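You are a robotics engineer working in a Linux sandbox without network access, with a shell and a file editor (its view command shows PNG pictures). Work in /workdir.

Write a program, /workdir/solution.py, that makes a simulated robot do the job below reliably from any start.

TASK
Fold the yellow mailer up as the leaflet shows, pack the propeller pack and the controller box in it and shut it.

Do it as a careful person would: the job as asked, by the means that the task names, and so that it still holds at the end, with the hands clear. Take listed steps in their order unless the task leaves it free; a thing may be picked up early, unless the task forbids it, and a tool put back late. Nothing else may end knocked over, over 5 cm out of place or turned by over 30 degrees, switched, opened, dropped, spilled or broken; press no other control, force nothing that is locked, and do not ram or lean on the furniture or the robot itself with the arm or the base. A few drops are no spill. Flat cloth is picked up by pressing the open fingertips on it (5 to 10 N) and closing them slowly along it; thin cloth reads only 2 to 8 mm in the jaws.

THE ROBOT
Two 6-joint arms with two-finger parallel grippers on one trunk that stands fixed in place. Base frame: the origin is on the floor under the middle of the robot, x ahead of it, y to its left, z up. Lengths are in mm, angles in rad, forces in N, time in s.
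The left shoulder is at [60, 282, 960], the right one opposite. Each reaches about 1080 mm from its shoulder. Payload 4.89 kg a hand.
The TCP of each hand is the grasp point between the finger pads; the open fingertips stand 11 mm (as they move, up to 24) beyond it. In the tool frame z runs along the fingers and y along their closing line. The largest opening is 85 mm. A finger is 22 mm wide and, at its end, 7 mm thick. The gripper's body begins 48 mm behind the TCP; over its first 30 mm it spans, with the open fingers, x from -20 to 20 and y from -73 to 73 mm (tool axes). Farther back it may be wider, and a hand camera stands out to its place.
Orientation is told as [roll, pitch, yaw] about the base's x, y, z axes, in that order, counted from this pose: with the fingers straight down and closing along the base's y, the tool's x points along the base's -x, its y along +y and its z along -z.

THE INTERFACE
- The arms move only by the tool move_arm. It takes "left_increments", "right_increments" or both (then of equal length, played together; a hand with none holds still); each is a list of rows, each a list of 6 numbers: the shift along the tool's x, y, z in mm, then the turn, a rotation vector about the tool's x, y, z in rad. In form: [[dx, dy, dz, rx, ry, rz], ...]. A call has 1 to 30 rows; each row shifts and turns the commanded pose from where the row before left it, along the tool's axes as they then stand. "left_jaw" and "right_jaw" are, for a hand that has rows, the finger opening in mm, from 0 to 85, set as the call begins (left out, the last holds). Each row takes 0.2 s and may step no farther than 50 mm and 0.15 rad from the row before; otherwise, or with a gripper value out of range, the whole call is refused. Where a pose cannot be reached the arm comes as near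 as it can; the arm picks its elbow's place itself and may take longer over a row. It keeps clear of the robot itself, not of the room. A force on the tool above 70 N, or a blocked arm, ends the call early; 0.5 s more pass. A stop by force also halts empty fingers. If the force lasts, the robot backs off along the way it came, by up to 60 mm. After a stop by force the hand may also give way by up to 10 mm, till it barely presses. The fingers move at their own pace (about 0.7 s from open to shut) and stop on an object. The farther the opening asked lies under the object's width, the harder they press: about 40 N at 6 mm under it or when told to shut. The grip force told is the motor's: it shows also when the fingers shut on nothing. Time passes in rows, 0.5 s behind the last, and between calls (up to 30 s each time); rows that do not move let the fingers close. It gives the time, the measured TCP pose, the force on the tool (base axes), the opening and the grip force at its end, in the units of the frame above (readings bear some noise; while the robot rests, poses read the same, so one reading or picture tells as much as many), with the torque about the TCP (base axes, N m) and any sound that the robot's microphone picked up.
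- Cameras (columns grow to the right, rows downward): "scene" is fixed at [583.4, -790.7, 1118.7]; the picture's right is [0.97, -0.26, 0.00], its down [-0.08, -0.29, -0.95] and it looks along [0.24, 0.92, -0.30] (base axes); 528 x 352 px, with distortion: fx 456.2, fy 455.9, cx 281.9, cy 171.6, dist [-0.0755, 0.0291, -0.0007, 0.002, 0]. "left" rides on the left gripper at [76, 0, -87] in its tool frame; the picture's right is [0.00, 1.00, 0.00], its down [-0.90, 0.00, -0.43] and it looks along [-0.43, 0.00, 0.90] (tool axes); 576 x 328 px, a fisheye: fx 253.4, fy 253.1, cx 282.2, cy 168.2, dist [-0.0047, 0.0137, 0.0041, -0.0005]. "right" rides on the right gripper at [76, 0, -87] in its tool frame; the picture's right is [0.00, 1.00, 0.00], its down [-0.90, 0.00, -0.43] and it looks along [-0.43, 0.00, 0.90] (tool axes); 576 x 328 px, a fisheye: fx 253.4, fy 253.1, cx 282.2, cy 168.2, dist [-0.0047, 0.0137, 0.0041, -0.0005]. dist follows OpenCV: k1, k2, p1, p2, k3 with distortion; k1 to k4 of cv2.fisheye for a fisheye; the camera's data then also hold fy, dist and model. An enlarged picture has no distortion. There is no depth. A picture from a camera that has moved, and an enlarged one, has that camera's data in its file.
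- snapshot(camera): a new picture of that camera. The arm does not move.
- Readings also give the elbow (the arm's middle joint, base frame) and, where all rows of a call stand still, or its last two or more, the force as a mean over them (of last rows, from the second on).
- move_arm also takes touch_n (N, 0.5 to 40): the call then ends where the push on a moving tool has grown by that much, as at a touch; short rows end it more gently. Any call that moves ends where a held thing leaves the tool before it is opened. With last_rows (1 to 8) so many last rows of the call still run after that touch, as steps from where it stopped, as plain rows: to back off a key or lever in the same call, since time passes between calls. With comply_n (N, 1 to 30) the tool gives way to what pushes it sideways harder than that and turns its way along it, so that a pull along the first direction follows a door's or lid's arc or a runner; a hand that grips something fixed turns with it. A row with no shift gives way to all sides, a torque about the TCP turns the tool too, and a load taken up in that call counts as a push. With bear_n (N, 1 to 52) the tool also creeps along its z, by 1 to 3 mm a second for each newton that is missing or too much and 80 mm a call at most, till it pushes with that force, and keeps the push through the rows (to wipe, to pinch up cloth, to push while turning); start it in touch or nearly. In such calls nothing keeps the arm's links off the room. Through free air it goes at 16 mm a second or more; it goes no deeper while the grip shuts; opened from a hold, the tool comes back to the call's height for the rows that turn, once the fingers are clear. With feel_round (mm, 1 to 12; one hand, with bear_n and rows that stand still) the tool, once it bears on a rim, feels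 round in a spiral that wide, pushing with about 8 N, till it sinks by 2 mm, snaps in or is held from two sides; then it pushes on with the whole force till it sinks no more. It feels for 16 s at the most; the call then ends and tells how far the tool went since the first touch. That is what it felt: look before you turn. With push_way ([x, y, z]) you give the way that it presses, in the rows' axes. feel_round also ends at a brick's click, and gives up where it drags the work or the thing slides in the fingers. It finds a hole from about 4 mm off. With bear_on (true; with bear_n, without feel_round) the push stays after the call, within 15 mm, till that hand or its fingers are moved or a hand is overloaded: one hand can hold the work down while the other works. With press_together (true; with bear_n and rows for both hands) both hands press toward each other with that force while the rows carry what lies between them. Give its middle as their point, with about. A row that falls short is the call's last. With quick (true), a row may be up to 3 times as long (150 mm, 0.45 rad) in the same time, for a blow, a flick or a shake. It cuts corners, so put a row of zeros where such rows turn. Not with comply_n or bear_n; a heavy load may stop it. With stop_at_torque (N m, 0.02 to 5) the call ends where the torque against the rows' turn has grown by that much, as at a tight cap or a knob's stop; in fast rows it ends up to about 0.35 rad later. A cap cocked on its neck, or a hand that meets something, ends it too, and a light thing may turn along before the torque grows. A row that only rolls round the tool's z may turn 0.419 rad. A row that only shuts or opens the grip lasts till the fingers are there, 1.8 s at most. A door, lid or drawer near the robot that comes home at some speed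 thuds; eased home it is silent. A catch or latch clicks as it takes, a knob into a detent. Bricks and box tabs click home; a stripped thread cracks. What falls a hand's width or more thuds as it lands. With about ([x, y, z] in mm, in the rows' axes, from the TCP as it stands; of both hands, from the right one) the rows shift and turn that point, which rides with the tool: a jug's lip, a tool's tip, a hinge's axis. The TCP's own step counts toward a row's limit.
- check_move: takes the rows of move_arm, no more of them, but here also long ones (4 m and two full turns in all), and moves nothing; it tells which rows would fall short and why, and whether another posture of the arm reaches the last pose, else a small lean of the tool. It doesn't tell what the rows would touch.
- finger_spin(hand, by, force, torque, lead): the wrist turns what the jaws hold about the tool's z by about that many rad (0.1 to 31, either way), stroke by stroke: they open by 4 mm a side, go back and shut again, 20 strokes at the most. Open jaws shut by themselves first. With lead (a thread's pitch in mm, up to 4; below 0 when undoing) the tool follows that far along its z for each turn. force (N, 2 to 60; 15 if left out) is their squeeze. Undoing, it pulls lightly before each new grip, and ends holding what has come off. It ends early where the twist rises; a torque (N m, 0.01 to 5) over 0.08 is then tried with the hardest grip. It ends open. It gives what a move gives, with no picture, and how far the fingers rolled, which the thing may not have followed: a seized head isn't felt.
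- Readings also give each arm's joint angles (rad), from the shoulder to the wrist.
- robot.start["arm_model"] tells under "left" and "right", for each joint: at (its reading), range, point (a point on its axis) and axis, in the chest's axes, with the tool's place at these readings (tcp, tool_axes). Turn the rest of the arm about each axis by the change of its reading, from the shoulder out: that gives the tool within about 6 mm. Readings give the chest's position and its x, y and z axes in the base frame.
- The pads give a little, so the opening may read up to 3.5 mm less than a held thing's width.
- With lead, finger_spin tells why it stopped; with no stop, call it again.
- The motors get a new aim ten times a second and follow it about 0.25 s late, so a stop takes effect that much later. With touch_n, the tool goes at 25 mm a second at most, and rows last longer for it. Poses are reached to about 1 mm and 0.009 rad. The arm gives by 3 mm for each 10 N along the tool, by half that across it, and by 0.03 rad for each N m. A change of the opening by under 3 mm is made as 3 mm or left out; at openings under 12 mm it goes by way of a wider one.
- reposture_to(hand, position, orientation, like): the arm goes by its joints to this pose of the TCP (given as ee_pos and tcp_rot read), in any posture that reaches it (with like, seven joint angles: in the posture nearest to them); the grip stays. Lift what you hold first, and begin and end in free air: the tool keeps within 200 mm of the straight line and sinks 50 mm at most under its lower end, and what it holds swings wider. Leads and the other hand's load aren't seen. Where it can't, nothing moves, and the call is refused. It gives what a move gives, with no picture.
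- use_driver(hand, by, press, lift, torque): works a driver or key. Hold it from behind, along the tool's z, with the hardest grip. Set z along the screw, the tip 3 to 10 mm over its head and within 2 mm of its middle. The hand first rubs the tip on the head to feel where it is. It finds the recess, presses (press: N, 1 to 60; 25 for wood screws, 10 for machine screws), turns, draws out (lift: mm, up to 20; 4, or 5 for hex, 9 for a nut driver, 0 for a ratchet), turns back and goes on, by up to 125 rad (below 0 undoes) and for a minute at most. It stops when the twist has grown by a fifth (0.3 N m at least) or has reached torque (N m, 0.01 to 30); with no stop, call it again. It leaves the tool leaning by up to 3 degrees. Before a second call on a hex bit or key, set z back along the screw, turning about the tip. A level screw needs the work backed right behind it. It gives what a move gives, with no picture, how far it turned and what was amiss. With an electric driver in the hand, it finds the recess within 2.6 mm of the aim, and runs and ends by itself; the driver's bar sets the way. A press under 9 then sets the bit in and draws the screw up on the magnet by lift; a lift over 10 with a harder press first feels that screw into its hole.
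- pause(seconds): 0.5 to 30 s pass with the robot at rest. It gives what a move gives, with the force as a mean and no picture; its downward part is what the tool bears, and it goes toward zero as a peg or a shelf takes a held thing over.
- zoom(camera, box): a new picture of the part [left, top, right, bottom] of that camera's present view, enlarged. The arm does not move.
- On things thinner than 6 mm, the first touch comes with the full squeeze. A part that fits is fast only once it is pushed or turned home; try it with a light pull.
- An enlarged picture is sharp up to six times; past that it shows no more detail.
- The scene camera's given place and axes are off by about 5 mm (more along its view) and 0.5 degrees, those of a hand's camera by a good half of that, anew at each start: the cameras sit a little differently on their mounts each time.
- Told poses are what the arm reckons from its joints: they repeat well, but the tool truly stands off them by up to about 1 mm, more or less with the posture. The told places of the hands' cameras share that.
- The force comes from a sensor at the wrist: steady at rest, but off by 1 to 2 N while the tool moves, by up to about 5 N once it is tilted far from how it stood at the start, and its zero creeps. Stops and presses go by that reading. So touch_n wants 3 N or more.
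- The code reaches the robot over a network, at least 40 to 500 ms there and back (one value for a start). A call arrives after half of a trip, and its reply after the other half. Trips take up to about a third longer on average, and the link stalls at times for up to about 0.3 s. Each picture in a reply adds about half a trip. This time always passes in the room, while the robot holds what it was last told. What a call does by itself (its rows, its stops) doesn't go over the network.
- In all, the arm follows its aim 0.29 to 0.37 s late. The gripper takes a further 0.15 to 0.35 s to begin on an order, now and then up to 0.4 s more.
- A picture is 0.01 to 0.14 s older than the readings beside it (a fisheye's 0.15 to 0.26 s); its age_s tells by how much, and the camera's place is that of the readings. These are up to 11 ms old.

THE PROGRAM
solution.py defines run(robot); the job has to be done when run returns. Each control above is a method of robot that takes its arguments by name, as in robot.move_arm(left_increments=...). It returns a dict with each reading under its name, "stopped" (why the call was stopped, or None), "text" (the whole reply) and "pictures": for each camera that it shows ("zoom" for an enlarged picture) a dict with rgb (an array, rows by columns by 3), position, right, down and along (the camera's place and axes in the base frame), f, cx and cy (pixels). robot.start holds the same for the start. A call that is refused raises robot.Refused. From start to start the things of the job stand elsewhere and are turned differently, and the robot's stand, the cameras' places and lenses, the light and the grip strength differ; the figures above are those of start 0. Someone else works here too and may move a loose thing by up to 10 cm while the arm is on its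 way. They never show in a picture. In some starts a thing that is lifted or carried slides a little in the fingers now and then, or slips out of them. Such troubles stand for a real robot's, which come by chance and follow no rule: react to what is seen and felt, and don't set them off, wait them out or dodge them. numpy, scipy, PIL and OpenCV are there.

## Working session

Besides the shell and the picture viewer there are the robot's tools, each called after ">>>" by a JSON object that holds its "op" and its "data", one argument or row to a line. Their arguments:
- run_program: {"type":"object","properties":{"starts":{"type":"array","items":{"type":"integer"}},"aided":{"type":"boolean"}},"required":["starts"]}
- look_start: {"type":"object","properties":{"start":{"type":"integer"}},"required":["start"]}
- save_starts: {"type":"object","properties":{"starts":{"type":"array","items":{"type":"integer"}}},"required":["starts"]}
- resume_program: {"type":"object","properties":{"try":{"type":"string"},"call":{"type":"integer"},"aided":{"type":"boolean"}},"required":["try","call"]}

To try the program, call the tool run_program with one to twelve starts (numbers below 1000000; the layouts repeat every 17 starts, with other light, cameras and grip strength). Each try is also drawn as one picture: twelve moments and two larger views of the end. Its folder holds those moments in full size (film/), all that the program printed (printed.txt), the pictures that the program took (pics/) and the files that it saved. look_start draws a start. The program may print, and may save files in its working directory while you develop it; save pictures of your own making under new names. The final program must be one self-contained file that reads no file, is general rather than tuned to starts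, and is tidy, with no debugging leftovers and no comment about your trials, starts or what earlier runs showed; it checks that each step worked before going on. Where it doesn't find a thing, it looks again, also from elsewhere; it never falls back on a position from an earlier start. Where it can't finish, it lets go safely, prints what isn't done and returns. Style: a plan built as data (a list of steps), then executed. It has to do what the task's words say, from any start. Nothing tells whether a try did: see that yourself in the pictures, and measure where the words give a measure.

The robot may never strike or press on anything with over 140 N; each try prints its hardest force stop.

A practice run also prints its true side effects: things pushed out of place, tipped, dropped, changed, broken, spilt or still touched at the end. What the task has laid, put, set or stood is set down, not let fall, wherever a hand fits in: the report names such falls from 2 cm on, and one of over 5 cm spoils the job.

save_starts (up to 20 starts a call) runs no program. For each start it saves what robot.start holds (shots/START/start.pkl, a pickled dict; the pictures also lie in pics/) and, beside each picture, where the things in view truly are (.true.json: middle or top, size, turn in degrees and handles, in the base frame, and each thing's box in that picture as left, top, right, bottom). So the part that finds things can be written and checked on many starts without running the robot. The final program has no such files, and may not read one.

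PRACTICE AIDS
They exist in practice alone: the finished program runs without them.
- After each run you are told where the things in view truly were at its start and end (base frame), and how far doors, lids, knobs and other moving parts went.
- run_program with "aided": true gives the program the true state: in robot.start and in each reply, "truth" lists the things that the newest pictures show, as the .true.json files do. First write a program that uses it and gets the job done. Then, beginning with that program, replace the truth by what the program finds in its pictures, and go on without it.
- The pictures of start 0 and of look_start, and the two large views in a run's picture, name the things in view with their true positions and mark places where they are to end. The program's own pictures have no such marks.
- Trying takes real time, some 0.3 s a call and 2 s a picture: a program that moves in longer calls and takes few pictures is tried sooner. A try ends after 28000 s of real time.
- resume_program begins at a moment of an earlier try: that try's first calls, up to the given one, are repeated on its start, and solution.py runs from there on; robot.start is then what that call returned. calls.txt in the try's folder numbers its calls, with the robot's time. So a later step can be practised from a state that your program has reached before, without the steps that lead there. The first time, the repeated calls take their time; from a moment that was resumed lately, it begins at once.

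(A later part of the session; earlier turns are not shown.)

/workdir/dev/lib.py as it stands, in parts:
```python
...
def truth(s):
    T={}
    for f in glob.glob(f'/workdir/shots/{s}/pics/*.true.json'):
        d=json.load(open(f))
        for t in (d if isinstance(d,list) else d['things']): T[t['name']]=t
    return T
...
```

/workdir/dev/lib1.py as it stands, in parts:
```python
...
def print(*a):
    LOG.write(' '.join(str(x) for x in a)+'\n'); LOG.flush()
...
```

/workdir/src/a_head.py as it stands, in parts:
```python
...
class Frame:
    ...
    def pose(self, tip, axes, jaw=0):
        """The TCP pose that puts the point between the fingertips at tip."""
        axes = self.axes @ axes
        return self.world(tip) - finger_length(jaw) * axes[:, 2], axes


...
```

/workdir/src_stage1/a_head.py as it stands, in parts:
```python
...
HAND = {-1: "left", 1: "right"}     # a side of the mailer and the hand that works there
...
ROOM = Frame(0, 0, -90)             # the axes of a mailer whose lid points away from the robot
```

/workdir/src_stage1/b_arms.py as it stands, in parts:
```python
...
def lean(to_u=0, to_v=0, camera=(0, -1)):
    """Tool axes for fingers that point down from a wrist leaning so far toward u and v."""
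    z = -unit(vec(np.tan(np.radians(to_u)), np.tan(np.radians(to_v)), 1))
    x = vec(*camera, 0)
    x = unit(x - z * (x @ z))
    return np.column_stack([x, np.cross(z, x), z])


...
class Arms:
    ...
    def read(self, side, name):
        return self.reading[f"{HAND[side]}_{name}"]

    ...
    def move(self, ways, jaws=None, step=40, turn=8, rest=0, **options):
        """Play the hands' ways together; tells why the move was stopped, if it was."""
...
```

```bash
cd /workdir; cat src/a_head.py src/b_arms.py src/c_shapes.py
```

```text
"""Fold a roll-end mailer, pack two small boxes in it and shut it, with two hands.

The mailer's frame has its origin on the table under the middle of its floor,
u to the right, v toward the lid and z up.  Lengths are in mm, angles in degrees.
"""
from collections import namedtuple

import cv2
import numpy as np
from scipy import ndimage
from scipy.spatial.transform import Rotation

X, Y, Z = np.eye(3)
TABLE = 750.0
CARD = 3.0                          # the card's thickness
HAND = {-1: "left", 1: "right"}     # a side of the mailer and the hand that works there
STIFFNESS = 2.4                     # N for each mm that a hand is sent into something


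class Failed(Exception):
    """A step could not be done."""


def vec(*parts):
    return np.array(parts, float)


def unit(a):
    return a / np.linalg.norm(a)


def sin(a):
    return np.sin(np.radians(a))


def cos(a):
    return np.cos(np.radians(a))


def rot(axis, angle):
    return Rotation.from_rotvec(unit(np.asarray(axis, float)) * np.radians(angle)).as_matrix()


def wrap(angle, period=360):
    return (angle + period / 2) % period - period / 2


def span(first, last, step):
    """Evenly spaced values from first to last, no farther apart than step."""
    return np.linspace(first, last, int(np.ceil(abs(last - first) / step)) + 1)


class Frame:
    """A place and a turn on the table."""

    def __init__(self, x, y, yaw):
        self.origin, self.yaw, self.axes = vec(x, y, TABLE), yaw, rot(Z, yaw)

    def moved(self, x, y, yaw):
        return Frame(self.origin[0] + x, self.origin[1] + y, self.yaw + yaw)

    def world(self, points):
        return self.origin + np.asarray(points, float) @ self.axes.T

    def local(self, points):
        return (np.asarray(points, float) - self.origin) @ self.axes

    def pose(self, tip, axes, jaw=0):
        """The TCP pose that puts the point between the fingertips at tip."""
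        axes = self.axes @ axes
        return self.world(tip) - finger_length(jaw) * axes[:, 2], axes


ROOM = Frame(0, 0, -90)             # the axes of a mailer whose lid points away from the robot


# ---------------------------------------------------------------- the hands

def finger_length(jaw):
    """How far the fingertips stand beyond the TCP at this opening."""
    return np.sqrt(57.1 ** 2 - (jaw / 2 - 5.4) ** 2) - 33.0


def lean(to_u=0, to_v=0, camera=(0, -1)):
    """Tool axes for fingers that point down from a wrist leaning so far toward u and v."""
    z = -unit(vec(np.tan(np.radians(to_u)), np.tan(np.radians(to_v)), 1))
    x = vec(*camera, 0)
    x = unit(x - z * (x @ z))
    return np.column_stack([x, np.cross(z, x), z])


def lowest(axes, normal=Z):
    """How far the foremost corner of shut fingertips stands out toward a face with this normal."""
    return 11 * abs(normal @ axes[:, 0]) + 7 * abs(normal @ axes[:, 1])


def between(start, way, step, turn):
    """The poses along a list of poses, no farther apart than step and turn."""
    poses = []
    for end in way:
        shift = end[0] - start[0]
        spin = Rotation.from_matrix(start[1].T @ end[1]).as_rotvec()
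        n = int(max(1, np.ceil(np.linalg.norm(shift) / step), np.ceil(np.degrees(np.linalg.norm(spin)) / turn)))
        poses += [(start[0] + shift * i / n, start[1] @ Rotation.from_rotvec(spin * i / n).as_matrix())
                  for i in range(1, n + 1)]
        start = end
    return poses


class Arms:
    """Moves the hands through lists of poses, and keeps track of the commanded ones."""

    def __init__(self, robot):
        self.robot, self.reading = robot, robot.start
        self.aim = {side: self.measured(side) for side in HAND}
        self.jaw = {side: self.read(side, "grip_width") for side in HAND}

    def read(self, side, name):
        return self.reading[f"{HAND[side]}_{name}"]

    def measured(self, side):
        axes = Rotation.from_euler("xyz", self.read(side, "tcp_rot")).as_matrix() @ np.diag([-1.0, 1, -1])
        return vec(*self.read(side, "ee_pos")), axes

    def tip(self, side):
        place, axes = self.measured(side)
        return place + finger_length(self.jaw[side]) * axes[:, 2]

    def rows(self, side, poses):
        rows, (place, axes) = [], self.aim[side]
        for new_place, new_axes in poses:
            spin = Rotation.from_matrix(axes.T @ new_axes).as_rotvec()
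            rows.append([float(x) for x in (*(axes.T @ (new_place - place)), *spin)])
            place, axes = new_place, new_axes
        return rows

    def move(self, ways, jaws=None, step=40, turn=8, rest=0, **options):
        """Play the hands' ways together; tells why the move was stopped, if it was."""
        paths = {side: between(self.aim[side], way, step, turn) or [self.aim[side]] for side, way in ways.items()}
        count = max(map(len, paths.values())) + rest
        for side, jaw in (jaws or {}).items():
            self.jaw[side] = options[HAND[side] + "_jaw"] = float(jaw)
        for first in range(0, count, 30):
            parts = {side: (path + path[-1:] * count)[first:min(first + 30, count)] for side, path in paths.items()}
            rows = {HAND[side] + "_increments": self.rows(side, part) for side, part in parts.items()}
            self.reading = self.robot.move_arm(**rows, **options)
            stopped = self.reading["stopped"] or ("out of reach" in self.reading["text"] and "out of reach")
            if stopped:
                self.aim = {side: self.measured(side) for side in HAND}
                return stopped
            self.aim.update({side: part[-1] for side, part in parts.items()})
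        return None

    def go(self, side, *way, jaw=None, **options):
        """Move one hand; being stopped on the way is a failure."""
        stopped = self.move({side: way}, None if jaw is None else {side: jaw}, **options)
        if stopped:
            raise Failed(f"the {HAND[side]} hand was {stopped}")

    def nudge(self, side, pose, jaw, **options):
        """A short move of fingers that work on yielding card, which may seem to slip from them."""
        goal = {-side: [self.aim[-side]], side: [pose]}
        stopped = self.move({side: [pose]}, {side: jaw}, **options)
        for _ in range(3):
            if stopped and "left the tool" in stopped:
                stopped = self.move(goal, {side: jaw}, **options)
        if stopped:
            raise Failed(f"the {HAND[side]} hand was {stopped}")

    def shifted(self, side, shift):
        return self.aim[side][0] + shift, self.aim[side][1]

    def give(self, side):
        """How far the hand stands off its commanded place."""
        return self.measured(side)[0] - self.aim[side][0]

    def wait(self, seconds):
        self.reading = self.robot.pause(seconds=seconds)




# ---------------------------------------------------------------- the things

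def symmetric(*half):
    return [*half, *[(-u, v) for u, v in reversed(half)]]


def blank_panels():
    """For each panel: the one it hangs on, its way out from their crease, and its flat outline."""
    panels = {
        "floor": (None, (0, 0), symmetric((88.3, -51.5), (88.3, 51.5))),
        "front wall": ("floor", (0, -1), symmetric((85, -51.5), (85, -113))),
        "back wall": ("floor", (0, 1), symmetric((85, 51.5), (85, 114.3))),
        "lid": ("back wall", (0, 1), symmetric((77.3, 114.3), (77.3, 214))),
        "tuck flap": ("lid", (0, 1), symmetric((71, 214), (71, 255), (58, 270))),
    }
    ear = [(85, 55), (130.5, 55), (130.5, 96), (109, 111), (85, 111)]
    for side, name in HAND.items():
        for part, parent, outline in (
                ("front ear", "front wall", [(u, -v) for u, v in ear]),
                ("back ear", "back wall", ear),
                ("outer wall", "floor", [(88.3, -51.5), (151.2, -51.5), (151.2, 51.5), (88.3, 51.5)]),
                ("wall top", f"{name} outer wall", [(151.2, -50), (158.2, -50), (158.2, 50), (151.2, 50)]),
                ("inner wall", f"{name} wall top", [(158.2, -48), (216.5, -45), (216.5, 45), (158.2, 48)]),
                ("wing", "lid", [(77.3, 116), (129.5, 160), (129.5, 187), (77.3, 206)])):
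            panels[f"{name} {part}"] = parent, (side, 0), [(side * u, v) for u, v in outline]
    return panels


PANELS = blank_panels()
Item = namedtuple("Item", "name colour size side turn")     # turn: of its length from the mailer's, when packed
CONTROLLER = Item("controller box", "blue", (70, 52, 18), 1, 90)
PROPELLERS = Item("propeller pack", "green", (132, 46, 17), -1, 0)


def ring(corners):
    """An outline with points along its edges, which a fisheye bends."""
    corners = np.asarray(corners, float)
    return np.vstack([corners[i - 1] + np.outer(np.arange(4) / 4, corner - corners[i - 1])
                      for i, corner in enumerate(corners)])


def mailer_faces(frame, folds):
    """The outlines in the room of the mailer's panels, with its creases at these angles."""
    poses, faces = {None: (frame.world((0, 0, CARD / 2)), frame.axes)}, []
    for name, (parent, way, outline) in PANELS.items():
        origin, axes = poses[parent]
        flat, way = np.pad(ring(outline), ((0, 0), (0, 1))), vec(*way, 0)
        if folds.get(name):
            crease, turn = way * min(flat @ way), rot(np.cross(way, Z), folds[name])
            origin, axes = origin + axes @ (crease - turn @ crease), axes @ turn
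        poses[name] = origin, axes
        faces += [origin + (flat + offset * Z) @ axes.T for offset in (-CARD / 2, 0, CARD / 2)]
    return faces


def item_faces(frame, item, level=0):
    """The outlines in the room of the top and the sides of an item whose bottom is at this level."""
    length, width, height = item.size
    corners = [(u * length / 2, v * width / 2) for u, v in ((1, 1), (-1, 1), (-1, -1), (1, -1))]
    sides = [[(*corners[i - 1], 0), (*corner, 0), (*corner, height), (*corners[i - 1], height)]
             for i, corner in enumerate(corners)]
    return [frame.world(ring(face) + level * Z) for face in (*sides, [(*corner, height) for corner in corners])]
```

```bash
cd /workdir; cat src/d_eyes.py src/e_job.py
```

```text
# ---------------------------------------------------------------- the eyes

PLAN_X, PLAN_Y = np.arange(450, 1150, 2.0), np.arange(-560, 720, 2.0)     # the grid of a plan of the table


def ramp(values, low, high):
    return np.clip((values - low) / (high - low), 0, 1)


class View:
    """A picture from a hand's fisheye: how much of each colour its pixels hold, and where things show in it."""

    def __init__(self, picture, mount):
        self.picture, self.mount = picture, mount
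        rgb = picture["rgb"].astype(np.float32)
        least = rgb.min(axis=2)
        red, green, blue = np.moveaxis(rgb / np.median(rgb[least >= np.percentile(least, 90)], axis=0), 2, 0)
        total = red + green + blue + 0.15
        self.share = {"yellow": ramp((np.minimum(red, green) - blue) / total, 0.07, 0.17),
                      "green": ramp((green - np.maximum(red, blue)) / total, 0.02, 0.08),
                      "blue": ramp((blue - np.maximum(red, green)) / total, 0.03, 0.10)}
        coloured = np.maximum.reduce(list(self.share.values()))
        self.share["white"] = ramp(np.minimum.reduce([red, green, blue]), 0.42, 0.55) * (1 - coloured)
        self.known = np.maximum(ramp(total, 1.2, 1.6), coloured)      # what is dark may be a hand that hides things

    def project(self, points):
        picture = self.picture
        axes = np.column_stack([picture[name] for name in ("right", "down", "along")])
        seen = (np.asarray(points) - picture["position"]) @ axes - self.mount[:3]
        seen = seen @ Rotation.from_rotvec(self.mount[3:], degrees=True).as_matrix()
        radius = np.hypot(seen[..., 0], seen[..., 1]) + 1e-9
        angle = np.arctan2(radius, seen[..., 2])
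        bent = angle * np.polyval([*picture["dist"][3::-1], 1], angle ** 2) / radius
        return seen[..., :2] * bent[..., None] * (picture["f"], picture["fy"]) + (picture["cx"], picture["cy"])

    def draw(self, faces):
        """How much of each pixel these faces would cover."""
        rows, columns = self.known.shape
        fine = np.zeros((rows * 4, columns * 4), np.uint8)
        corners = np.round((self.project(np.vstack(faces)) * 4 + 1.5) * 16).astype(np.int32)
        for face in np.split(corners, np.cumsum([len(face) for face in faces[:-1]])):
            cv2.fillPoly(fine, [face], 255, shift=4)
        return cv2.resize(fine, (columns, rows), interpolation=cv2.INTER_AREA).astype(np.float32) / 255

    def plan(self, layer, height):
        """A layer of the picture as it would lie at this height over the table."""
        x, y = np.meshgrid(PLAN_X, PLAN_Y, indexing="ij")
        pixels = self.project(np.dstack([x, y, np.full_like(x, TABLE + height)])).astype(np.float32)
        return cv2.remap(layer, pixels, None, cv2.INTER_LINEAR)

    def difference(self, faces, colour):
        return self.known * (self.draw(faces) - self.share[colour])


def plan_of(views, colour, height=0):
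    """The places over the table where these views show a colour."""
    known = sum(view.plan(view.known, height) for view in views)
    return sum(view.plan(view.known * view.share[colour], height) for view in views) > 0.5 * known + 0.05


def patches(plan):
    """The points (x, y) of each patch in a plan, the largest first."""
    labels, count = ndimage.label(plan)
    found = [np.argwhere(labels == label) for label in range(1, count + 1)]
    return [np.column_stack([PLAN_X[cells[:, 0]], PLAN_Y[cells[:, 1]]]) for cells in sorted(found, key=len)[::-1]]


def misfit(views, faces, colour):
    return sum(np.abs(view.difference(faces, colour)).sum() for view in views)


def agreement(views, faces, colour):
    """Of what can be seen at and round these faces, the part where they and the colour agree."""
    both = either = 0
    for view in views:
        drawn = view.draw(faces)
        seen = view.share[colour] * cv2.dilate(drawn, np.ones((15, 15)))
        both += (view.known * np.minimum(drawn, seen)).sum()
        either += (view.known * np.maximum(drawn, seen)).sum()
    return both / (either + 50)


def fit(differences, spread, blurs=(10, 5, 5, 2.5, 2.5, 1.2, 1.2)):
    """The offsets, each of about its spread at most, that make the pictures from differences(offsets) least."""
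    spread = np.asarray(spread, float)
    offsets, probes = np.zeros(len(spread)), np.diag(np.minimum(spread, 1.5))

    def blurred(offsets, blur):
        pictures = [cv2.GaussianBlur(picture, (0, 0), blur) for picture in differences(offsets)]
        return np.concatenate([picture[::2, ::2].ravel() for picture in pictures])

    for blur in blurs:
        errors = blurred(offsets, blur)
        slopes = np.array([(blurred(offsets + probe / 2, blur) - blurred(offsets - probe / 2, blur)) / probe.max()
                           for probe in probes])
        weighted, prior = slopes / (1 + (errors / 0.3) ** 2), np.diag(0.5 / spread ** 2)
        offsets -= np.linalg.solve(weighted @ slopes.T + prior, weighted @ errors + prior @ offsets)
    return offsets


def fit_mailer(views, guesses, folds, loose=()):
    """The mailer's frame and folds, fitted from the best of some guesses; only the loose folds may change."""
    guess = min(guesses, key=lambda frame: misfit(views, mailer_faces(frame, folds), "yellow"))

    def state(offsets):
        return guess.moved(*offsets[:3]), {**folds, **{name: folds[name] + offset
                                                       for name, offset in zip(loose, offsets[3:])}}

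    def differences(offsets):
        faces = mailer_faces(*state(offsets))
        return [view.difference(faces, "yellow") for view in views]

    return state(fit(differences, [40, 40, 15] + [8] * len(loose)))


def find_blank(views):
    """The frame of the flat blank, or None."""
    for patch in patches(plan_of(views, "yellow", CARD))[:2]:
        middles = [Frame(*patch.mean(axis=0), yaw) for yaw in range(0, 360, 8)]
        frame, _ = fit_mailer(views, [Frame(*middle.world((0, -48, 0))[:2], middle.yaw) for middle in middles], {})
        if agreement(views, mailer_faces(frame, {}), "yellow") > 0.85:
            return frame
    return None


def find_item(views, item, level=0):
    """The frame of an item that lies flat at about this level, or None."""
    length, width, height = item.size
    plan = ndimage.binary_closing(plan_of(views, item.colour, level + height * 0.75), iterations=5)
    for patch in patches(plan)[:4]:
        middle, sides, yaw = cv2.minAreaRect(patch.astype(np.float32))
        if not (0.7 * length < max(sides) < 1.5 * length and 0.7 * width < min(sides) < 1.6 * width):
            continue
        guess = Frame(*middle, yaw if sides[0] > sides[1] else yaw + 90)
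        for view in views:      # the label is white, so the item is all that its coloured rim encloses
            near = cv2.dilate(view.draw(item_faces(guess, item, level)), np.ones((15, 15)))
            view.share["item"] = view.share[item.colour] * near
            rim = cv2.findNonZero(np.uint8(view.share["item"] > 0.5))
            if rim is not None:
                inside = cv2.fillConvexPoly(np.zeros_like(near), cv2.convexHull(rim), 1)
                view.share["item"] = np.maximum(view.share["item"], cv2.erode(inside, np.ones((3, 3))))
        frame = guess.moved(*fit(lambda offsets: [view.difference(item_faces(guess.moved(*offsets), item, level), "item")
                                                  for view in views], (20, 20, 20), blurs=(4, 2, 2, 1.2)))
        if agreement(views, item_faces(frame, item, level), "item") > 0.75:
            return frame
    return None


def find_edge(views):
    """The x of the table's near edge, or None."""
    white = plan_of(views, "white")
    free = white.any(axis=0) & ~plan_of(views, "yellow")[PLAN_X < 700].any(axis=0)
    edges = PLAN_X[white.argmax(axis=0)][free]
    near = edges[np.abs(edges - np.median(edges)) < 8] if len(edges) else edges
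    return near.mean() if len(near) > 50 and near.mean() > PLAN_X[5] else None
# ---------------------------------------------------------------- the job

class Job:
    def __init__(self, robot):
        self.robot, self.arms = robot, Arms(robot)
        self.box = None

    def at(self, tip, axes, jaw=0):
        return self.box.pose(tip, axes, jaw)

    def hover(self, side, tip, axes, jaw=0, height=130):
        """Rise, cross over at a safe height and come down to tip."""
        arms = self.arms
        over = self.at((tip[0], tip[1], max(height, tip[2])), axes, jaw)
        rise = max(0, TABLE + height - arms.tip(side)[2])
        arms.go(side, arms.shifted(side, rise * Z), over, self.at(tip, axes, jaw), jaw=jaw)

    def press(self, side, u, v, axes, force=35, height=130, jaw=0):
        """Hold the card down with the fingertips."""
        arms, level = self.arms, 3 + lowest(axes)
        self.hover(side, (u, v, level + 6), axes, jaw, height)
        arms.go(side, self.at((u, v, level - force / STIFFNESS), axes, jaw), step=4, rest=1)
        if arms.read(side, "force")[2] < force / 3:
            raise Failed("felt no card to hold down")

    def align(self):
        arms = self.arms
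        goal = Frame(self.edge + 70, 40, -90)
        for _ in range(9):
            box = self.look()
            turn, shift = wrap(goal.yaw - box.yaw), goal.origin - box.origin
            if abs(turn) < 3 and abs(shift[0]) < 5 and abs(shift[1]) < 20:
                return
            turn = np.clip(1.35 * turn, -50, 50)
            shift = 1.15 * shift
            ways = {side: [Frame(*(box.origin + shift * t)[:2], -90 + turn * (t - 0.5)).pose(
                (side * 100, 0, 1), lean(side * 12, -12)) for t in span(0, 1, 1 / (3 + abs(turn) / 4 + np.linalg.norm(shift) / 8))]
                for side in HAND}
            arms.move({side: [(way[0][0] + h * Z, way[0][1]) for h in (80, 12)] for side, way in ways.items()}, {-1: 0, 1: 0})
            arms.move({side: way[:1] for side, way in ways.items()}, step=4)
            arms.move(ways, rest=1)
            arms.move({side: [arms.shifted(side, 80 * Z)] for side in HAND})
        raise Failed("the blank does not follow the hands")

    def back_wall(self):
        arms = self.arms
        axes = lean(15, -10)
        self.hover(1, (30, -102, 12), axes, height=90)
        arms.go(1, self.at((30, -102, -8), axes), step=4, rest=1)
        def arc(a):
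            r = np.interp(a, (80, 112), (190, 50))
            axes = lean(np.interp(a, (45, 100), (-50, -25)), np.interp(a, (30, 90, 120, 150), (0, 30, 30, 15)), camera=(1, 0))
            u = np.interp(a, (80, 112), (-48, -20))
            return self.at((u, 51.5 + r * cos(a), 1.5 + r * sin(a)), axes)
        place, axes = arc(6)
        arms.go(-1, (place + self.box.axes @ vec(-70, 0, 120), axes), (place + self.box.axes @ vec(-70, 0, 10), axes), arc(6), jaw=0)
        self.press(1, 0, -25, lean(0, -50), jaw=85, height=40)
        arms.go(-1, *[arc(a) for a in span(6, 80, 7)], *[arc(a) for a in span(84, 153, 4)])
        self.debug()
        arms.wait(10)
        axes = lean(-35, 15, camera=(1, 0))
        arms.go(-1, *[arc(a) for a in span(153, 120, 7)], self.at((-35, 75, 60), axes), self.at((-70, 105, 60), axes), self.at((-190, 105, 70), axes))
        self.debug()

    def front_wall(self):
        arms = self.arms
        arms.go(-1, self.at((-230, -40, 100), lean(-20, -20)))
        arms.go(1, arms.shifted(1, 40 * Z))
        self.press(1, 30, 22, lean(15, -8), height=60)
        axes = lean(-20, -40)
        def arc(a, r=50, off=9):
            return self.at((-45, -51.5 - r * cos(a) - off * sin(a), 1.5 + r * sin(a) - off * cos(a)), axes)
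        self.hover(-1, (-45, -135, -22), axes, height=60)
        arms.go(-1, self.at((-45, -108, -22), axes), *[arc(a, 54) for a in span(-10, 30, 8)], *[arc(a) for a in span(35, 160, 6)], step=10)
        self.debug()
        arms.wait(10)
        arms.go(-1, *[arc(a) for a in span(150, 70, 15)], self.at((-45, -110, 110), axes))
        self.debug()

    def hold(self, side, z=34, jaw=30):
        """Grip the front wall and bear down on it."""
        arms, axes = self.arms, lean(side * 25, 0, camera=(side, 0))
        self.hover(side, (side * 50, -53, 75), axes, jaw=jaw, height=100)
        arms.go(side, self.at((side * 32, -52, z), axes, jaw), step=15)
        arms.go(side, jaw=0, rest=4)
        arms.go(side, arms.shifted(side, -5 * Z), step=3, rest=1)

    def let_go(self, side):
        arms = self.arms
        arms.go(side, arms.shifted(side, 5 * Z))
        arms.go(side, jaw=24, rest=3)
        arms.go(side, arms.shifted(side, -60 * arms.aim[side][1][:, 2]))

    def ear(self, side, end, peak=164):
        arms = self.arms
        def arc(a, r=35, off=10, z=15):
            axes = lean(side * 48, -end * np.interp(a, (60, 150), (0, 30)), camera=(side, 0))
            return self.at((side * (85 + r * cos(a) + off * sin(a)), end * (52.5 - r * sin(a) + off * cos(a)), z), axes)
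        place, axes = arc(-32)
        out = side * self.box.axes[:, 0]
        arms.go(side, (place + 55 * out + 90 * Z, axes), (place + 45 * out + 20 * Z, axes), jaw=0)
        arms.go(side, *[arc(a) for a in span(-32, peak, 9)], rest=10)
        arms.go(side, *[arc(a) for a in span(peak, 60, 15)], (arc(60)[0] + 50 * out + 90 * Z, arc(60)[1]))

    def square_back(self, side):
        axes = lean(side * 58, 0, camera=(side, 0))
        self.arms.go(side, *[self.at((side * u, v, z), axes) for u, v, z in ((160, 85, 70), (110, 85, 36), (72, 85, 36))])
        self.arms.go(side, self.at((side * 72, 63, 36), axes), step=5, rest=3)
        self.angles()
        self.arms.go(side, *[self.at((side * u, v, z), axes) for u, v, z in ((72, 80, 36), (160, 80, 70))])
        self.angles()

    def side_wall(self, side):
        arms = self.arms
        place, axes = arms.aim[-side]
        foot = self.box.world((-side * 90, 0, 0))
        def tilt(a):
            turn = rot(-side * self.box.axes[:, 1], a)
            return foot + turn @ (place + 4 * Z - foot), turn @ axes
        def rise(b):
            r = np.interp(b, (30, 70), (114, 99))
            return self.at((side * (88.3 + r * cos(b) + 9 * sin(b)), 0, 1.5 + r * sin(b) - 9 * cos(b)), lean(side * np.interp(b, (30, 90), (45, 25)), 0))
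        def roll(a, jaw=0, r=36):
            axes = lean(side * np.interp(a, (105, 150), (25, 5)), 0)
            return self.at((side * (88.3 + r * cos(a) + 8 * sin(a) + jaw / 2), 0, 64.5 + r * sin(a) - 3 * cos(a)), axes, jaw)
        self.hover(side, (side * 245, 0, 16), lean(side * 45, 0), height=90)
        arms.go(-side, *[tilt(a) for a in span(0, 13, 2)])
        arms.go(side, rise(11))
        arms.go(-side, *[tilt(a) for a in span(13, 0, 2)], (place, axes))
        arms.go(side, *[rise(b) for b in span(11, 90, 6)], *[roll(a) for a in span(96, 152, 6)])
        self.angles()
        for jaw in (21, 42, 62):
            arms.go(side, roll(152, jaw, 36 + jaw / 10), jaw=jaw, step=6, rest=2)
        arms.go(side, self.at((side * 80, 0, 60), lean(side * 3, 0), 62), self.at((side * 76, 0, 42), lean(), 62), step=6)
        self.angles()
        for jaw, z in ((42, 38), (42, 20), (32, 18), (24, 18), (18, 18), (13, 18)):
            arms.nudge(side, self.at((side * (91.5 - jaw / 2), 0, z), lean(), jaw), jaw, step=4, rest=2)
        arms.nudge(side, self.at((side * 84.8, 0, 14), lean(), 9), 0, step=2, rest=3)
        self.angles()

    def pack(self, side, name, width, height, level, turn):
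        arms = self.arms
        T = self.truth(self.robot.snapshot(camera='scene'))[name]
        item = Frame(*T['centre'][:2], T['yaw'])
        yaw = wrap(item.yaw - self.box.yaw - turn, 180) + self.box.yaw + turn
        item = Frame(*T['centre'][:2], yaw)
        axes = lean(camera=(side if turn == 0 else -side, 0))
        def grasp(frame, z):
            return frame.pose((0, 0, z), axes, width)
        arms.go(side, grasp(item, 100), grasp(item, 40), jaw=80)
        T = self.truth(self.robot.snapshot(camera='scene'))[name]
        item = Frame(*T['centre'][:2], item.yaw + wrap(T['yaw'] - item.yaw, 180))
        arms.go(side, grasp(item, 40))
        arms.go(side, grasp(item, 7), step=12, rest=1)
        arms.go(side, jaw=width - 3, rest=4)
        goal = Frame(*self.box.world((0, -5, 0))[:2], self.box.yaw + turn)
        arms.go(side, grasp(item, 20), grasp(item, 90), grasp(Frame(*self.box.world((side * 260, -4, 0))[:2], goal.yaw), 90), grasp(goal, 90), rest=1)
        self.debug()
        arms.go(side, grasp(goal, level + 15), step=20)
        arms.go(side, grasp(goal, level + 6.5), step=4, rest=2)
        self.debug()
        arms.go(side, jaw=width + 7, rest=3)
        arms.go(side, grasp(goal, 110))
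        self.debug()

    def on_lid(self, back, u, along, ahead=0):
        """A point of the lid when it leans back by so much from upright."""
        return vec(0, 52, 64.3) + rot(X, -back) @ vec(u, -ahead, along)

    def tuck(self, back=10):
        arms = self.arms
        crease = self.on_lid(back, 25, 99.7)
        def grip(a, r=32, jaw=3):
            turn = rot(X, a)
            return self.at(crease + r * turn[:, 2], turn @ lean(camera=(1, 0)), jaw)
        def push(a, jaw=60):
            turn, tilt = rot(X, a), rot(X, np.interp(a, (70, 135), (70, 40)))
            tip = crease + 38 * turn[:, 2] + 1.5 * turn[:, 1] - jaw / 2 * tilt[:, 1]
            return self.at(tip, tilt @ lean(camera=(1, 0)), jaw)
        place, axes = grip(15, 32)
        place = place + 10 * self.box.axes[:, 1]
        arms.go(1, (place + 220 * self.box.axes[:, 0], axes), (place, axes), jaw=80)
        arms.nudge(1, grip(15, 32), 0, rest=5)
        self.debug()
        arms.go(1, *[grip(a) for a in span(15, 70, 5)])
        self.debug()
        arms.go(1, jaw=60, rest=4)
        arms.nudge(1, push(70), 60, step=10)
        arms.go(1, *[push(a) for a in span(70, 140, 6)], rest=8)
        self.debug()
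        arms.go(1, *[push(a) for a in span(140, 70, 14)])
        arms.go(1, arms.shifted(1, -70 * arms.aim[1][1][:, 2]))
        self.debug()

    def wing(self, side, back=10):
        arms = self.arms
        axes = rot(X, -back) @ lean(side * 55, 0, camera=(side, 0))
        def at(out, ahead, jaw=50, along=52):
            return self.at(self.on_lid(back, side * (77.3 + out + 6), along, ahead - jaw / 2), axes, jaw)
        def arc(a):
            r, along = np.interp(a, (70, 110), (44, 32)), np.interp(a, (70, 110), (42, 52))
            return at(r * cos(a) + 1.5 * sin(a), r * sin(a) - 1.5 * cos(a) - np.interp(a, (80, 100), (7, 0)), along=along)
        arms.go(side, at(130, -30, along=110), at(44, -30, along=42), jaw=50)
        arms.go(side, *[arc(a) for a in span(0, 140, 8)], step=10)
        arms.nudge(side, at(-30, 13.5, 15), 15, rest=12)
        self.debug()
        arms.go(side, jaw=50, rest=3)
        arms.nudge(side, at(-10, 30), 50, step=10)
        arms.go(side, at(40, 30, along=70), at(130, 30, along=110))
        self.debug()

    def shut(self):
        arms = self.arms
        front = lean(20, -45, camera=(0, 1))
        def behind(back, sink=0):
            axes, normal = lean(np.interp(back, (-60, 10), (-22, -38)), 8), rot(X, -back) @ Y
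            along = np.interp(back, (-60, -30), (72, 86))
            return self.at(self.on_lid(back, 0, along) + (1.5 + lowest(axes, normal) - sink) * normal, axes)
        def before(back, bend):
            turn = rot(X, bend - back)
            tip = self.on_lid(back, 0, 99.7) + 30 * turn[:, 2] + (1.5 + lowest(front, turn[:, 1])) * turn[:, 1]
            return self.at(tip, front)
        self.hover(1, (0, -52, 72), front, height=110)
        arms.go(1, self.at((20, -52, 72), front), self.at((20, -52, 57), front), step=4, rest=1)
        place, axes = behind(10, -20)
        arms.go(-1, (place + self.box.axes @ vec(-150, 10, 10), axes), (place, axes), jaw=0)
        arms.go(-1, *[behind(b) for b in span(10, -46, 4)], step=8, rest=10)
        self.debug()
        arms.go(-1, *[behind(b) for b in span(-46, -28, 4)])
        self.angles()
        arms.go(1, self.at((20, -52, 67), front), self.at((10, -62, 76), front), self.at((0, -95, 95), front), self.at((0, -80, 160), front), before(-28, 55))
        self.debug()
        arms.go(1, *[before(-28, b) for b in span(55, 108, 8)], step=8)
        self.debug()
        for part in ((-28,-40),(-40,-52),(-52,-64)):
            steps = [(b, np.interp(b, (-45, -28), (116, 108))) for b in span(*part, 2)]
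            arms.move({-1: [behind(b) for b, _ in steps], 1: [before(*step) for step in steps]})
            self.debug()
        arms.go(1, self.at((0, -110, 110), front), self.at((150, -110, 150), front))
        self.angles()
        arms.go(-1, *[behind(b) for b in span(-64, -95, 3)], rest=4)
        self.angles('right')
        arms.go(-1, arms.shifted(-1, 60 * Z))
        arms.wait(30)
        self.angles('right')
```

```bash
cd /workdir; cat dev/harness.py dev/mk.py dev/lib.py dev/dry.py dev/last.sh
```

```text
# ================================================================ dev harness
import pickle, time
np.set_printoptions(precision=1, suppress=True, linewidth=200)
LOG = open('log.txt', 'w')
def log(*a):
    LOG.write(' '.join(str(x) for x in a) + '\n'); LOG.flush()
PIV = {'left outer wall': (-88.3, 0), 'right outer wall': (88.3, 0), 'front wall': (0, -51.5), 'back wall': (0, 51.5)}
class Spy:
    def __init__(s, r, n): s.r = r; s.start = r.start; s.Refused = r.Refused; s.n = n
    def __getattr__(s, name):
        def f(**k):
            r = getattr(s.r, name)(**k); s.n += 1
            extra = [l[:150] for l in r['text'].split('\n') if not l.startswith(('t:', 'left_', 'right_', 'chest')) and 'joints allow' not in l and 'changed by as much' not in l]
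            if name in ('move_arm', 'pause'):
                hs = ''.join(h[0].upper() for h in ('left', 'right') if h + '_increments' in k)
                log(f"  #{s.n} {r['t']} {hs}{' touch' if 'touch_n' in k else ''} FL {r['left_force']} w{r['left_grip_width']} FR {r['right_force']} w{r['right_grip_width']}", *extra)
            return r
        return f
import io
class PK(pickle.Pickler):
    def persistent_id(s, o):
        return o.__name__ if isinstance(o, type) and globals().get(o.__name__) is o else None
class UPK(pickle.Unpickler):
    def persistent_load(s, i): return globals()[i]
def short(n): return ''.join(w[0] for w in n.replace('yellow mailer ', '').split()).upper() if n != 'yellow mailer lid' else 'LID'
class Dev(Job):
    def truth(self, r):
        T = {t['name']: t for t in r.get('truth') or []}
        m = T.get('yellow mailer')
        log('    TRUTH', ' '.join(f"{short(n)}={t['now']:.0f}" for n, t in T.items() if 'now' in t and abs(t['now']) > 0.7), m and (m['centre'], m['yaw'], m['tilt']))
        return T
    def debug(self, cam='scene', size=0.17):
        p = self.robot.start['pictures']['scene'] if 'scene' in self.robot.start['pictures'] else pickle.loads(SCENE)
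        d = self.box.world((0, 20, 60)) - p['position']; z = d @ p['along']
        cx, cy = p['cx'] + p['f'] * (d @ p['right']) / z, p['cy'] + p['f'] * (d @ p['down']) / z
        h = p['f'] * size * 1000 / z
        r = self.robot.zoom(camera='scene', box=[int(max(0, cx - h * 1.3)), int(max(0, cy - h * .87)), int(min(528, cx + h * 1.3)), int(min(352, cy + h * .87))])
        self.T = self.truth(r)
        log('    tips', [self.box.local(self.arms.tip(s)) for s in HAND])
    def angles(self, cam='scene'):
        p = self.robot.snapshot(camera=cam); self.T = self.truth(p)
    def trace(self, side, way, labels=None):
        rob = self.arms.robot; self.arms.robot = rob.r; out = []
        for i, p in enumerate(way):
            self.arms.go(side, p); rob.n += 1
            out.append(f"{labels[i] if labels is not None else i:.0f}:" + ','.join(f'{x:.0f}' for x in np.array(self.arms.read(side, 'force')) @ self.box.axes))
        self.arms.robot = rob; log('    trace uvz', ' '.join(out))
    def true_box(self):
        T = self.truth(self.robot.snapshot(camera='scene'))
        m = T['yellow mailer']; self.T = T
        self.box = Frame(*m['centre'][:2], m['yaw'])
        return self.box
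    def save(self, name):
        st = {k: v for k, v in self.__dict__.items() if k not in ('robot', 'arms', 'T', 'eyes', 'look')}
        with open(f'state_{name}.pkl', 'wb') as f: PK(f).dump((self.robot.n, st, {k: v for k, v in self.arms.__dict__.items() if k not in ('robot', 'reading')}))
        log(f'SAVED {name} at call {self.robot.n}')
def run(robot):
    n, st, ar = UPK(io.BytesIO(STATE)).load() if STATE else (0, {}, {})
    job = Dev(Spy(robot, n)); job.__dict__.update(st); job.arms.__dict__.update(ar)
    try:
        script(job)
    except Failed as e:
        log('FAILED', e); job.debug()
"""mk.py START [TRY STATE] < script : builds a dev solution.py"""
import sys,glob,pickle
start=int(sys.argv[1])
src=''.join(open(f).read() for f in sorted(glob.glob('src/*.py')))
p=dict(pickle.load(open(f'shots/{start}/start.pkl','rb'))['pictures']['scene']); p.pop('rgb')
state=b''
if len(sys.argv)>2:
    state=open(glob.glob(f'runs/{sys.argv[2]}*/state_{sys.argv[3]}.pkl')[0],'rb').read()
    import re,pickletools
    print('resume call',[a for o,a,_ in pickletools.genops(state) if o.name.startswith('BININT')][0])
open('solution.py','w').write(src+open('dev/harness.py').read()+f'\nSCENE={pickle.dumps(p)!r}\nSTATE={state!r}\n'+sys.stdin.read())
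import glob, json, pickle, time, sys
exec(''.join(open(f).read() for f in sorted(glob.glob('/workdir/src/*.py'))))
from PIL import Image
np.set_printoptions(precision=1, suppress=True, linewidth=200)
def load(path):
    c=json.load(open(path.replace('.png','.json'))); c['rgb']=np.array(Image.open(path).convert('RGB')); return c
def truth(s):
    T={}
    for f in glob.glob(f'/workdir/shots/{s}/pics/*.true.json'):
        d=json.load(open(f))
        for t in (d if isinstance(d,list) else d['things']): T[t['name']]=t
    return T
def overlay(v,faces,scale=2):
    im=cv2.resize(v.picture['rgb'],None,fx=scale,fy=scale,interpolation=cv2.INTER_CUBIC)
    m=cv2.resize(v.draw(faces),None,fx=scale,fy=scale)>0.5
    im[m&~ndimage.binary_erosion(m)]=(255,0,255); return im
"""dry.py [edge y] < script : kinematics-only run of a script; reports reach and wrist margins per call"""
import sys, glob; sys.path.insert(0, '/workdir/dev')
exec(''.join(open(f).read() for f in sorted(glob.glob('/workdir/src/*.py'))))
from kin import Arm
import inspect
np.set_printoptions(precision=2, suppress=True, linewidth=200)
def log(*a): pass
class Fake:
    class Refused(Exception): pass
    def __init__(s):
        s.arm = {h: Arm(0, h) for h in ('left', 'right')}; s.q = {h: a.q0 for h, a in s.arm.items()}
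        s.pose = {h: a.fk(a.q0)[:2] for h, a in s.arm.items()}; s.jaw = dict(left=85, right=85); s.start = s.reply(); s.rows = 0
    def reply(s):
        r = dict(stopped=None, text='')
        for h, (p, R) in s.pose.items():
            r[h + '_ee_pos'] = p; r[h + '_tcp_rot'] = Rotation.from_matrix(R @ np.diag([-1., 1, -1])).as_euler('xyz')
            r[h + '_grip_width'] = s.jaw[h]; r[h + '_force'] = [0, 0, 30]; r[h + '_joint angles'] = s.q[h]
        return r
    def pause(s, **k): return s.reply()
    def move_arm(s, **k):
        where = [f'{f.function}:{f.lineno}' for f in inspect.stack()[2:6] if f.function not in ('go', 'move', '<module>', 'script')]
        for h in s.arm:
            s.jaw[h] = k.get(h + '_jaw', s.jaw[h]); Q = []; E = 0
            for row in k.get(h + '_increments', []):
                assert np.linalg.norm(row[:3]) <= 50 and np.linalg.norm(row[3:]) <= 0.15
                p, R = s.pose[h]; s.pose[h] = (p + R @ row[:3], R @ Rotation.from_rotvec(row[3:]).as_matrix())
                s.q[h], e = s.arm[h].ik(s.pose[h], s.q[h]); Q.append(s.q[h]); E = max(E, e)
            if Q:
                Q = np.array(Q); s.rows += len(Q); el, w2, w3 = Q[:, 3].min(), np.abs(np.sin(Q[:, 5])).min(), np.abs(Q[:, 6]).max()
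                if E > 0.5 or el < 0.45 or w2 < 0.35 or w3 > 2.8: print(h, where, f'err {E:.0f} elbow {el:.2f} sinw2 {w2:.2f} w3 {w3:.2f}')
        return s.reply()
class Dry(Job):
    def debug(s, *a, **k): pass
    def save(s, *a): pass
    def angles(s, *a): pass
    def trace(s, side, way, labels=None): s.arms.go(side, *way)
exec(sys.stdin.read())
for edge, y in [(600, 40), (650, 40)] if len(sys.argv) < 2 else [tuple(map(float, a.split(','))) for a in sys.argv[1:]]:
    j = Dry(Fake()); j.edge = edge; j.box = Frame(edge + 70, y, -90); j.look = j.true_box = lambda *a, **k: j.box
    print('edge', edge, 'y', y); script(j); print(' rows', j.robot.rows)
#!/bin/bash
# last.sh [cols width] : log of the newest run + montage of its zooms
d=$(ls -d /workdir/runs/*/ | tail -1); echo $d; cat ${d}log.txt | cut -c1-260 | sed -E 's/ [LR][FB]E=(89|90)//g; s/ [LR]OW=90//g; s/ FW=(89|90)//; s/ [LR](WT=9[45]|IW=8[45])//g; s/; the commanded pose is now the measured one//' | tail -${N:-70}; tail -5 ${d}printed.txt
rm -f /tmp/m.png; python3 /workdir/dev/mont.py ${1:-3} ${2:-440} $(ls ${d}pics/*zoom.png | tail -${K:-12}) 2>/dev/null
```

```bash
cd /workdir; cat dev/vis.py dev/mont.py dev/kin.py; python3 - <<'E'
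exec(open('dev/lib.py').read())
for s in range(17):
    T=truth(s)
    print(s,[(n[:12],[round(x) for x in t['centre'][:2]],round(t['yaw'])) for n,t in T.items() if n in ('yellow mailer',) or 'pack' in n or 'controller' in n])
print(list(truth(0).keys()))
E
```

```text
import numpy as np, json, cv2
from PIL import Image
def load(path):
    c=json.load(open(path.replace('.png','.json'))); c['rgb']=np.array(Image.open(path).convert('RGB'))
    return c
def proj(c,P):
    P=np.asarray(P,float); d=P-np.array(c['position'])
    x=d@np.array(c['right']); y=d@np.array(c['down']); z=d@np.array(c['along'])
    f=c['f']; fy=c.get('fy',f); k=c.get('dist'); m=c.get('model')
    if m=='fisheye':
        r=np.hypot(x,y)+1e-9; th=np.arctan2(r,z); t2=th*th
        s=th*(1+t2*(k[0]+t2*(k[1]+t2*(k[2]+t2*k[3]))))/r
        return np.stack([c['cx']+f*x*s,c['cy']+fy*y*s],-1)
    a=x/z;b=y/z
    if m=='radial':
        r2=a*a+b*b; g=1+r2*(k[0]+r2*(k[1]+r2*k[4]))
        a,b=a*g+2*k[2]*a*b+k[3]*(r2+2*a*a), b*g+k[2]*(r2+2*b*b)+2*k[3]*a*b
    return np.stack([c['cx']+f*a,c['cy']+fy*b],-1)
def ortho(c,cen,yaw,ur,vr,z,s):
    u=np.arange(ur[0],ur[1],1/s); v=np.arange(vr[1],vr[0],-1/s)
    U,V=np.meshgrid(u,v); ca,sa=np.cos(yaw),np.sin(yaw)
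    P=np.stack([cen[0]+ca*U-sa*V,cen[1]+sa*U+ca*V,np.full_like(U,z)],-1)
    q=proj(c,P).astype(np.float32)
    return cv2.remap(c['rgb'],q[...,0],q[...,1],cv2.INTER_CUBIC)
def grid(im,ur,vr,s,step=20):
    im=im.copy()
    for u in range(int(np.ceil(ur[0]/step))*step,ur[1],step):
        x=int((u-ur[0])*s); cv2.line(im,(x,0),(x,10),(0,0,255),1); cv2.putText(im,str(u),(x-10,22),0,0.35,(0,0,255),1)
        for v in range(int(np.ceil(vr[0]/step))*step,vr[1],step):
            cv2.circle(im,(x,int((vr[1]-v)*s)),1,(0,0,255),-1)
    for v in range(int(np.ceil(vr[0]/step))*step,vr[1],step):
        y=int((vr[1]-v)*s); cv2.line(im,(0,y),(10,y),(0,0,255),1); cv2.putText(im,str(v),(12,y+4),0,0.35,(0,0,255),1)
    return im
import sys,glob
from PIL import Image
# usage: mont.py cols width files...
cols=int(sys.argv[1]); w=int(sys.argv[2]); f=sys.argv[3:]
ims=[Image.open(x).convert('RGB') for x in f]
ims=[i.resize((w,int(i.size[1]*w/i.size[0])),Image.LANCZOS) for i in ims]
h=max(i.size[1] for i in ims); rows=(len(ims)+cols-1)//cols
o=Image.new('RGB',(w*cols,h*rows))
for k,i in enumerate(ims): o.paste(i,((k%cols)*w,(k//cols)*h))
o.save('/tmp/m.png')
import pickle, numpy as np
from scipy.spatial.transform import Rotation
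class Arm:
    def __init__(s, start, hand):
        st = pickle.load(open(f'/workdir/shots/{start}/start.pkl', 'rb'))
        m = st['arm_model'][hand]; s.m = m
        s.chest = np.array(st['chest position'], float)
        s.q0 = np.array(m['at']); s.range = np.array(m['range'])
        s.P = np.array(m['point'], float) + s.chest; s.A = np.array(m['axis'], float)
        s.free = [0, 1, 3, 4, 5, 6]
        s.tcp = np.array(m['tcp'], float) + s.chest; s.R = np.array(m['tool_axes'], float).T
    def fk(s, q):
        R = np.eye(3); t = np.zeros(3); P = []; A = []
        for i in range(len(q)):
            P.append(R @ s.P[i] + t); A.append(R @ s.A[i])
            r = Rotation.from_rotvec(s.A[i] * (q[i] - s.q0[i])).as_matrix()
            t = R @ (s.P[i] - r @ s.P[i]) + t; R = R @ r
        return R @ s.tcp + t, R @ s.R, np.array(P), np.array(A)
    def ik(s, pose, q=None, n=60):
        q = s.q0.copy() if q is None else q.copy()
        for _ in range(n):
            p, R, P, A = s.fk(q)
            e = np.r_[(pose[0] - p) / 300, Rotation.from_matrix(pose[1] @ R.T).as_rotvec()]
            if np.linalg.norm(e) < 1e-4: break
            Jm = np.vstack([np.cross(A, p - P).T / 300, A.T])[:, s.free]
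            d = Jm.T @ np.linalg.solve(Jm @ Jm.T + 1e-3 * np.eye(6), e)
            q[s.free] += d * min(1, 0.3 / np.abs(d).max()); q = np.clip(q, s.range[:, 0], s.range[:, 1])
        return q, np.linalg.norm(e) * 300
0 [('yellow maile', [730, -10], -122), ('propeller pa', [948, 307], 28), ('controller b', [778, -283], 90)]
1 [('yellow maile', [807, 186], -152), ('propeller pa', [815, 440], 110), ('controller b', [677, -147], -51)]
2 [('yellow maile', [797, -49], -2), ('propeller pa', [732, 334], -6), ('controller b', [862, -325], -41)]
3 [('yellow maile', [789, 75], -107), ('propeller pa', [1000, 315], 56), ('controller b', [814, -266], -113)]
4 [('yellow maile', [805, -47], 29), ('propeller pa', [788, 425], 176), ('controller b', [818, -273], -76)]
5 [('yellow maile', [747, -32], -101), ('propeller pa', [825, 320], 44), ('controller b', [760, -348], -101)]
6 [('yellow maile', [828, 77], 33), ('propeller pa', [877, 488], -85), ('controller b', [870, -183], 52)]
7 [('yellow maile', [768, 114], -76), ('propeller pa', [759, 360], -38), ('controller b', [951, -176], -127)]
8 [('yellow maile', [721, 57], -77), ('propeller pa', [772, 348], -11), ('controller b', [910, -124], -168)]
9 [('yellow maile', [738, -72], -106), ('propeller pa', [775, 363], 57), ('controller b', [945, -361], -73)]
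10 [('yellow maile', [784, 176], 28), ('propeller pa', [828, 486], 144), ('controller b', [808, -61], -132)]
11 [('yellow maile', [746, 37], -102), ('propeller pa', [776, 390], 93), ('controller b', [761, -263], -169)]
12 [('yellow maile', [800, 27], 33), ('propeller pa', [970, 287], -109), ('controller b', [910, -300], -51)]
13 [('yellow maile', [755, 24], -87), ('propeller pa', [701, 290], -156), ('controller b', [881, -240], 103)]
14 [('yellow maile', [767, -112], -44), ('propeller pa', [804, 217], 44), ('controller b', [769, -357], -15)]
15 [('yellow maile', [746, -50], -58), ('propeller pa', [743, 241], 136), ('controller b', [863, -329], -129)]
16 [('yellow maile', [751, 65], -72), ('propeller pa', [899, 332], -142), ('controller b', [888, -271], -124)]
['yellow mailer', 'propeller pack', 'yellow mailer inside', 'controller box', 'yellow mailer right inner wall', 'yellow mailer right wall top', 'yellow mailer right front ear', 'yellow mailer right outer wall', 'yellow mailer left front ear', 'yellow mailer right back ear', 'yellow mailer front wall', 'yellow mailer left wall top', 'yellow mailer left inner wall', 'yellow mailer left outer wall', 'yellow mailer right lid wing']
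```

View /workdir/start0/pics/000_scene.png

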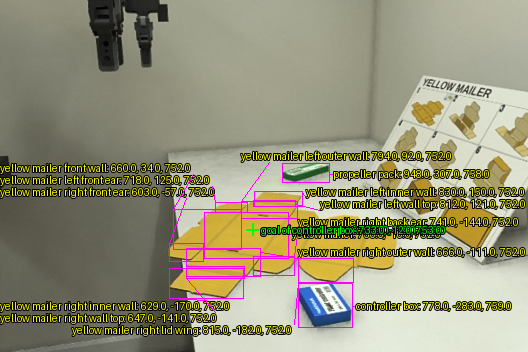

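```bash
cd /workdir; cat > /tmp/s.py <<'E'
SURVEY = [
    {-1: ((-300, 600, 400), lean(0, -3)), 1: ((200, 600, 400), lean(0, -3))},
    {-1: ((-330, 800, 330), lean(-12, 0, camera=(-1, 0))), 1: ((260, 800, 330), lean(12, 0, camera=(1, 0)))},
    {-1: ((-170, 680, 300), lean(-8, -8)), 1: ((110, 680, 300), lean(8, -8))},
]
def script(j):
    a = j.arms
    for poses in SURVEY:
        a.move({s: [ROOM.pose(*p)] for s, p in poses.items()}, {-1: 0, 1: 0}, rest=3)
        if hasattr(j.robot, 'snapshot'):
            for s in HAND: j.robot.snapshot(camera=HAND[s])
E
python3 dev/dry.py 600,40 < /tmp/s.py; python3 dev/mk.py 0 < /tmp/s.py; python3 - <<'E'
exec(open('dev/lib.py').read())
for s in range(17):
    T=truth(s); print(s,[T[n]['size'] for n in ('yellow mailer','propeller pack','controller box')], end=' | ')
E
```

```text
edge 600.0 y 40.0
 rows 74
0 [[176.0, 103.0, 3.0], [132.0, 46.0, 17.0], [70.0, 52.0, 18.0]] | 1 [[176.0, 103.0, 3.0], [132.0, 46.0, 17.0], [70.0, 52.0, 18.0]] | 2 [[176.0, 103.0, 3.0], [132.0, 46.0, 17.0], [70.0, 52.0, 18.0]] | 3 [[176.0, 103.0, 3.0], [132.0, 46.0, 17.0], [70.0, 52.0, 18.0]] | 4 [[176.0, 103.0, 3.0], [132.0, 46.0, 17.0], [70.0, 52.0, 18.0]] | 5 [[176.0, 103.0, 3.0], [132.0, 46.0, 17.0], [70.0, 52.0, 18.0]] | 6 [[176.0, 103.0, 3.0], [132.0, 46.0, 17.0], [70.0, 52.0, 18.0]] | 7 [[176.0, 103.0, 3.0], [132.0, 46.0, 17.0], [70.0, 52.0, 18.0]] | 8 [[176.0, 103.0, 3.0], [132.0, 46.0, 17.0], [70.0, 52.0, 18.0]] | 9 [[176.0, 103.0, 3.0], [132.0, 46.0, 17.0], [70.0, 52.0, 18.0]] | 10 [[176.0, 103.0, 3.0], [132.0, 46.0, 17.0], [70.0, 52.0, 18.0]] | 11 [[176.0, 103.0, 3.0], [132.0, 46.0, 17.0], [70.0, 52.0, 18.0]] | 12 [[176.0, 103.0, 3.0], [132.0, 46.0, 17.0], [70.0, 52.0, 18.0]] | 13 [[176.0, 103.0, 3.0], [132.0, 46.0, 17.0], [70.0, 52.0, 18.0]]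 | 14 [[176.0, 103.0, 3.0], [132.0, 46.0, 17.0], [70.0, 52.0, 18.0]] | 15 [[176.0, 103.0, 3.0], [132.0, 46.0, 17.0], [70.0, 52.0, 18.0]] | 16 [[176.0, 103.0, 3.0], [132.0, 46.0, 17.0], [70.0, 52.0, 18.0]] | 
```

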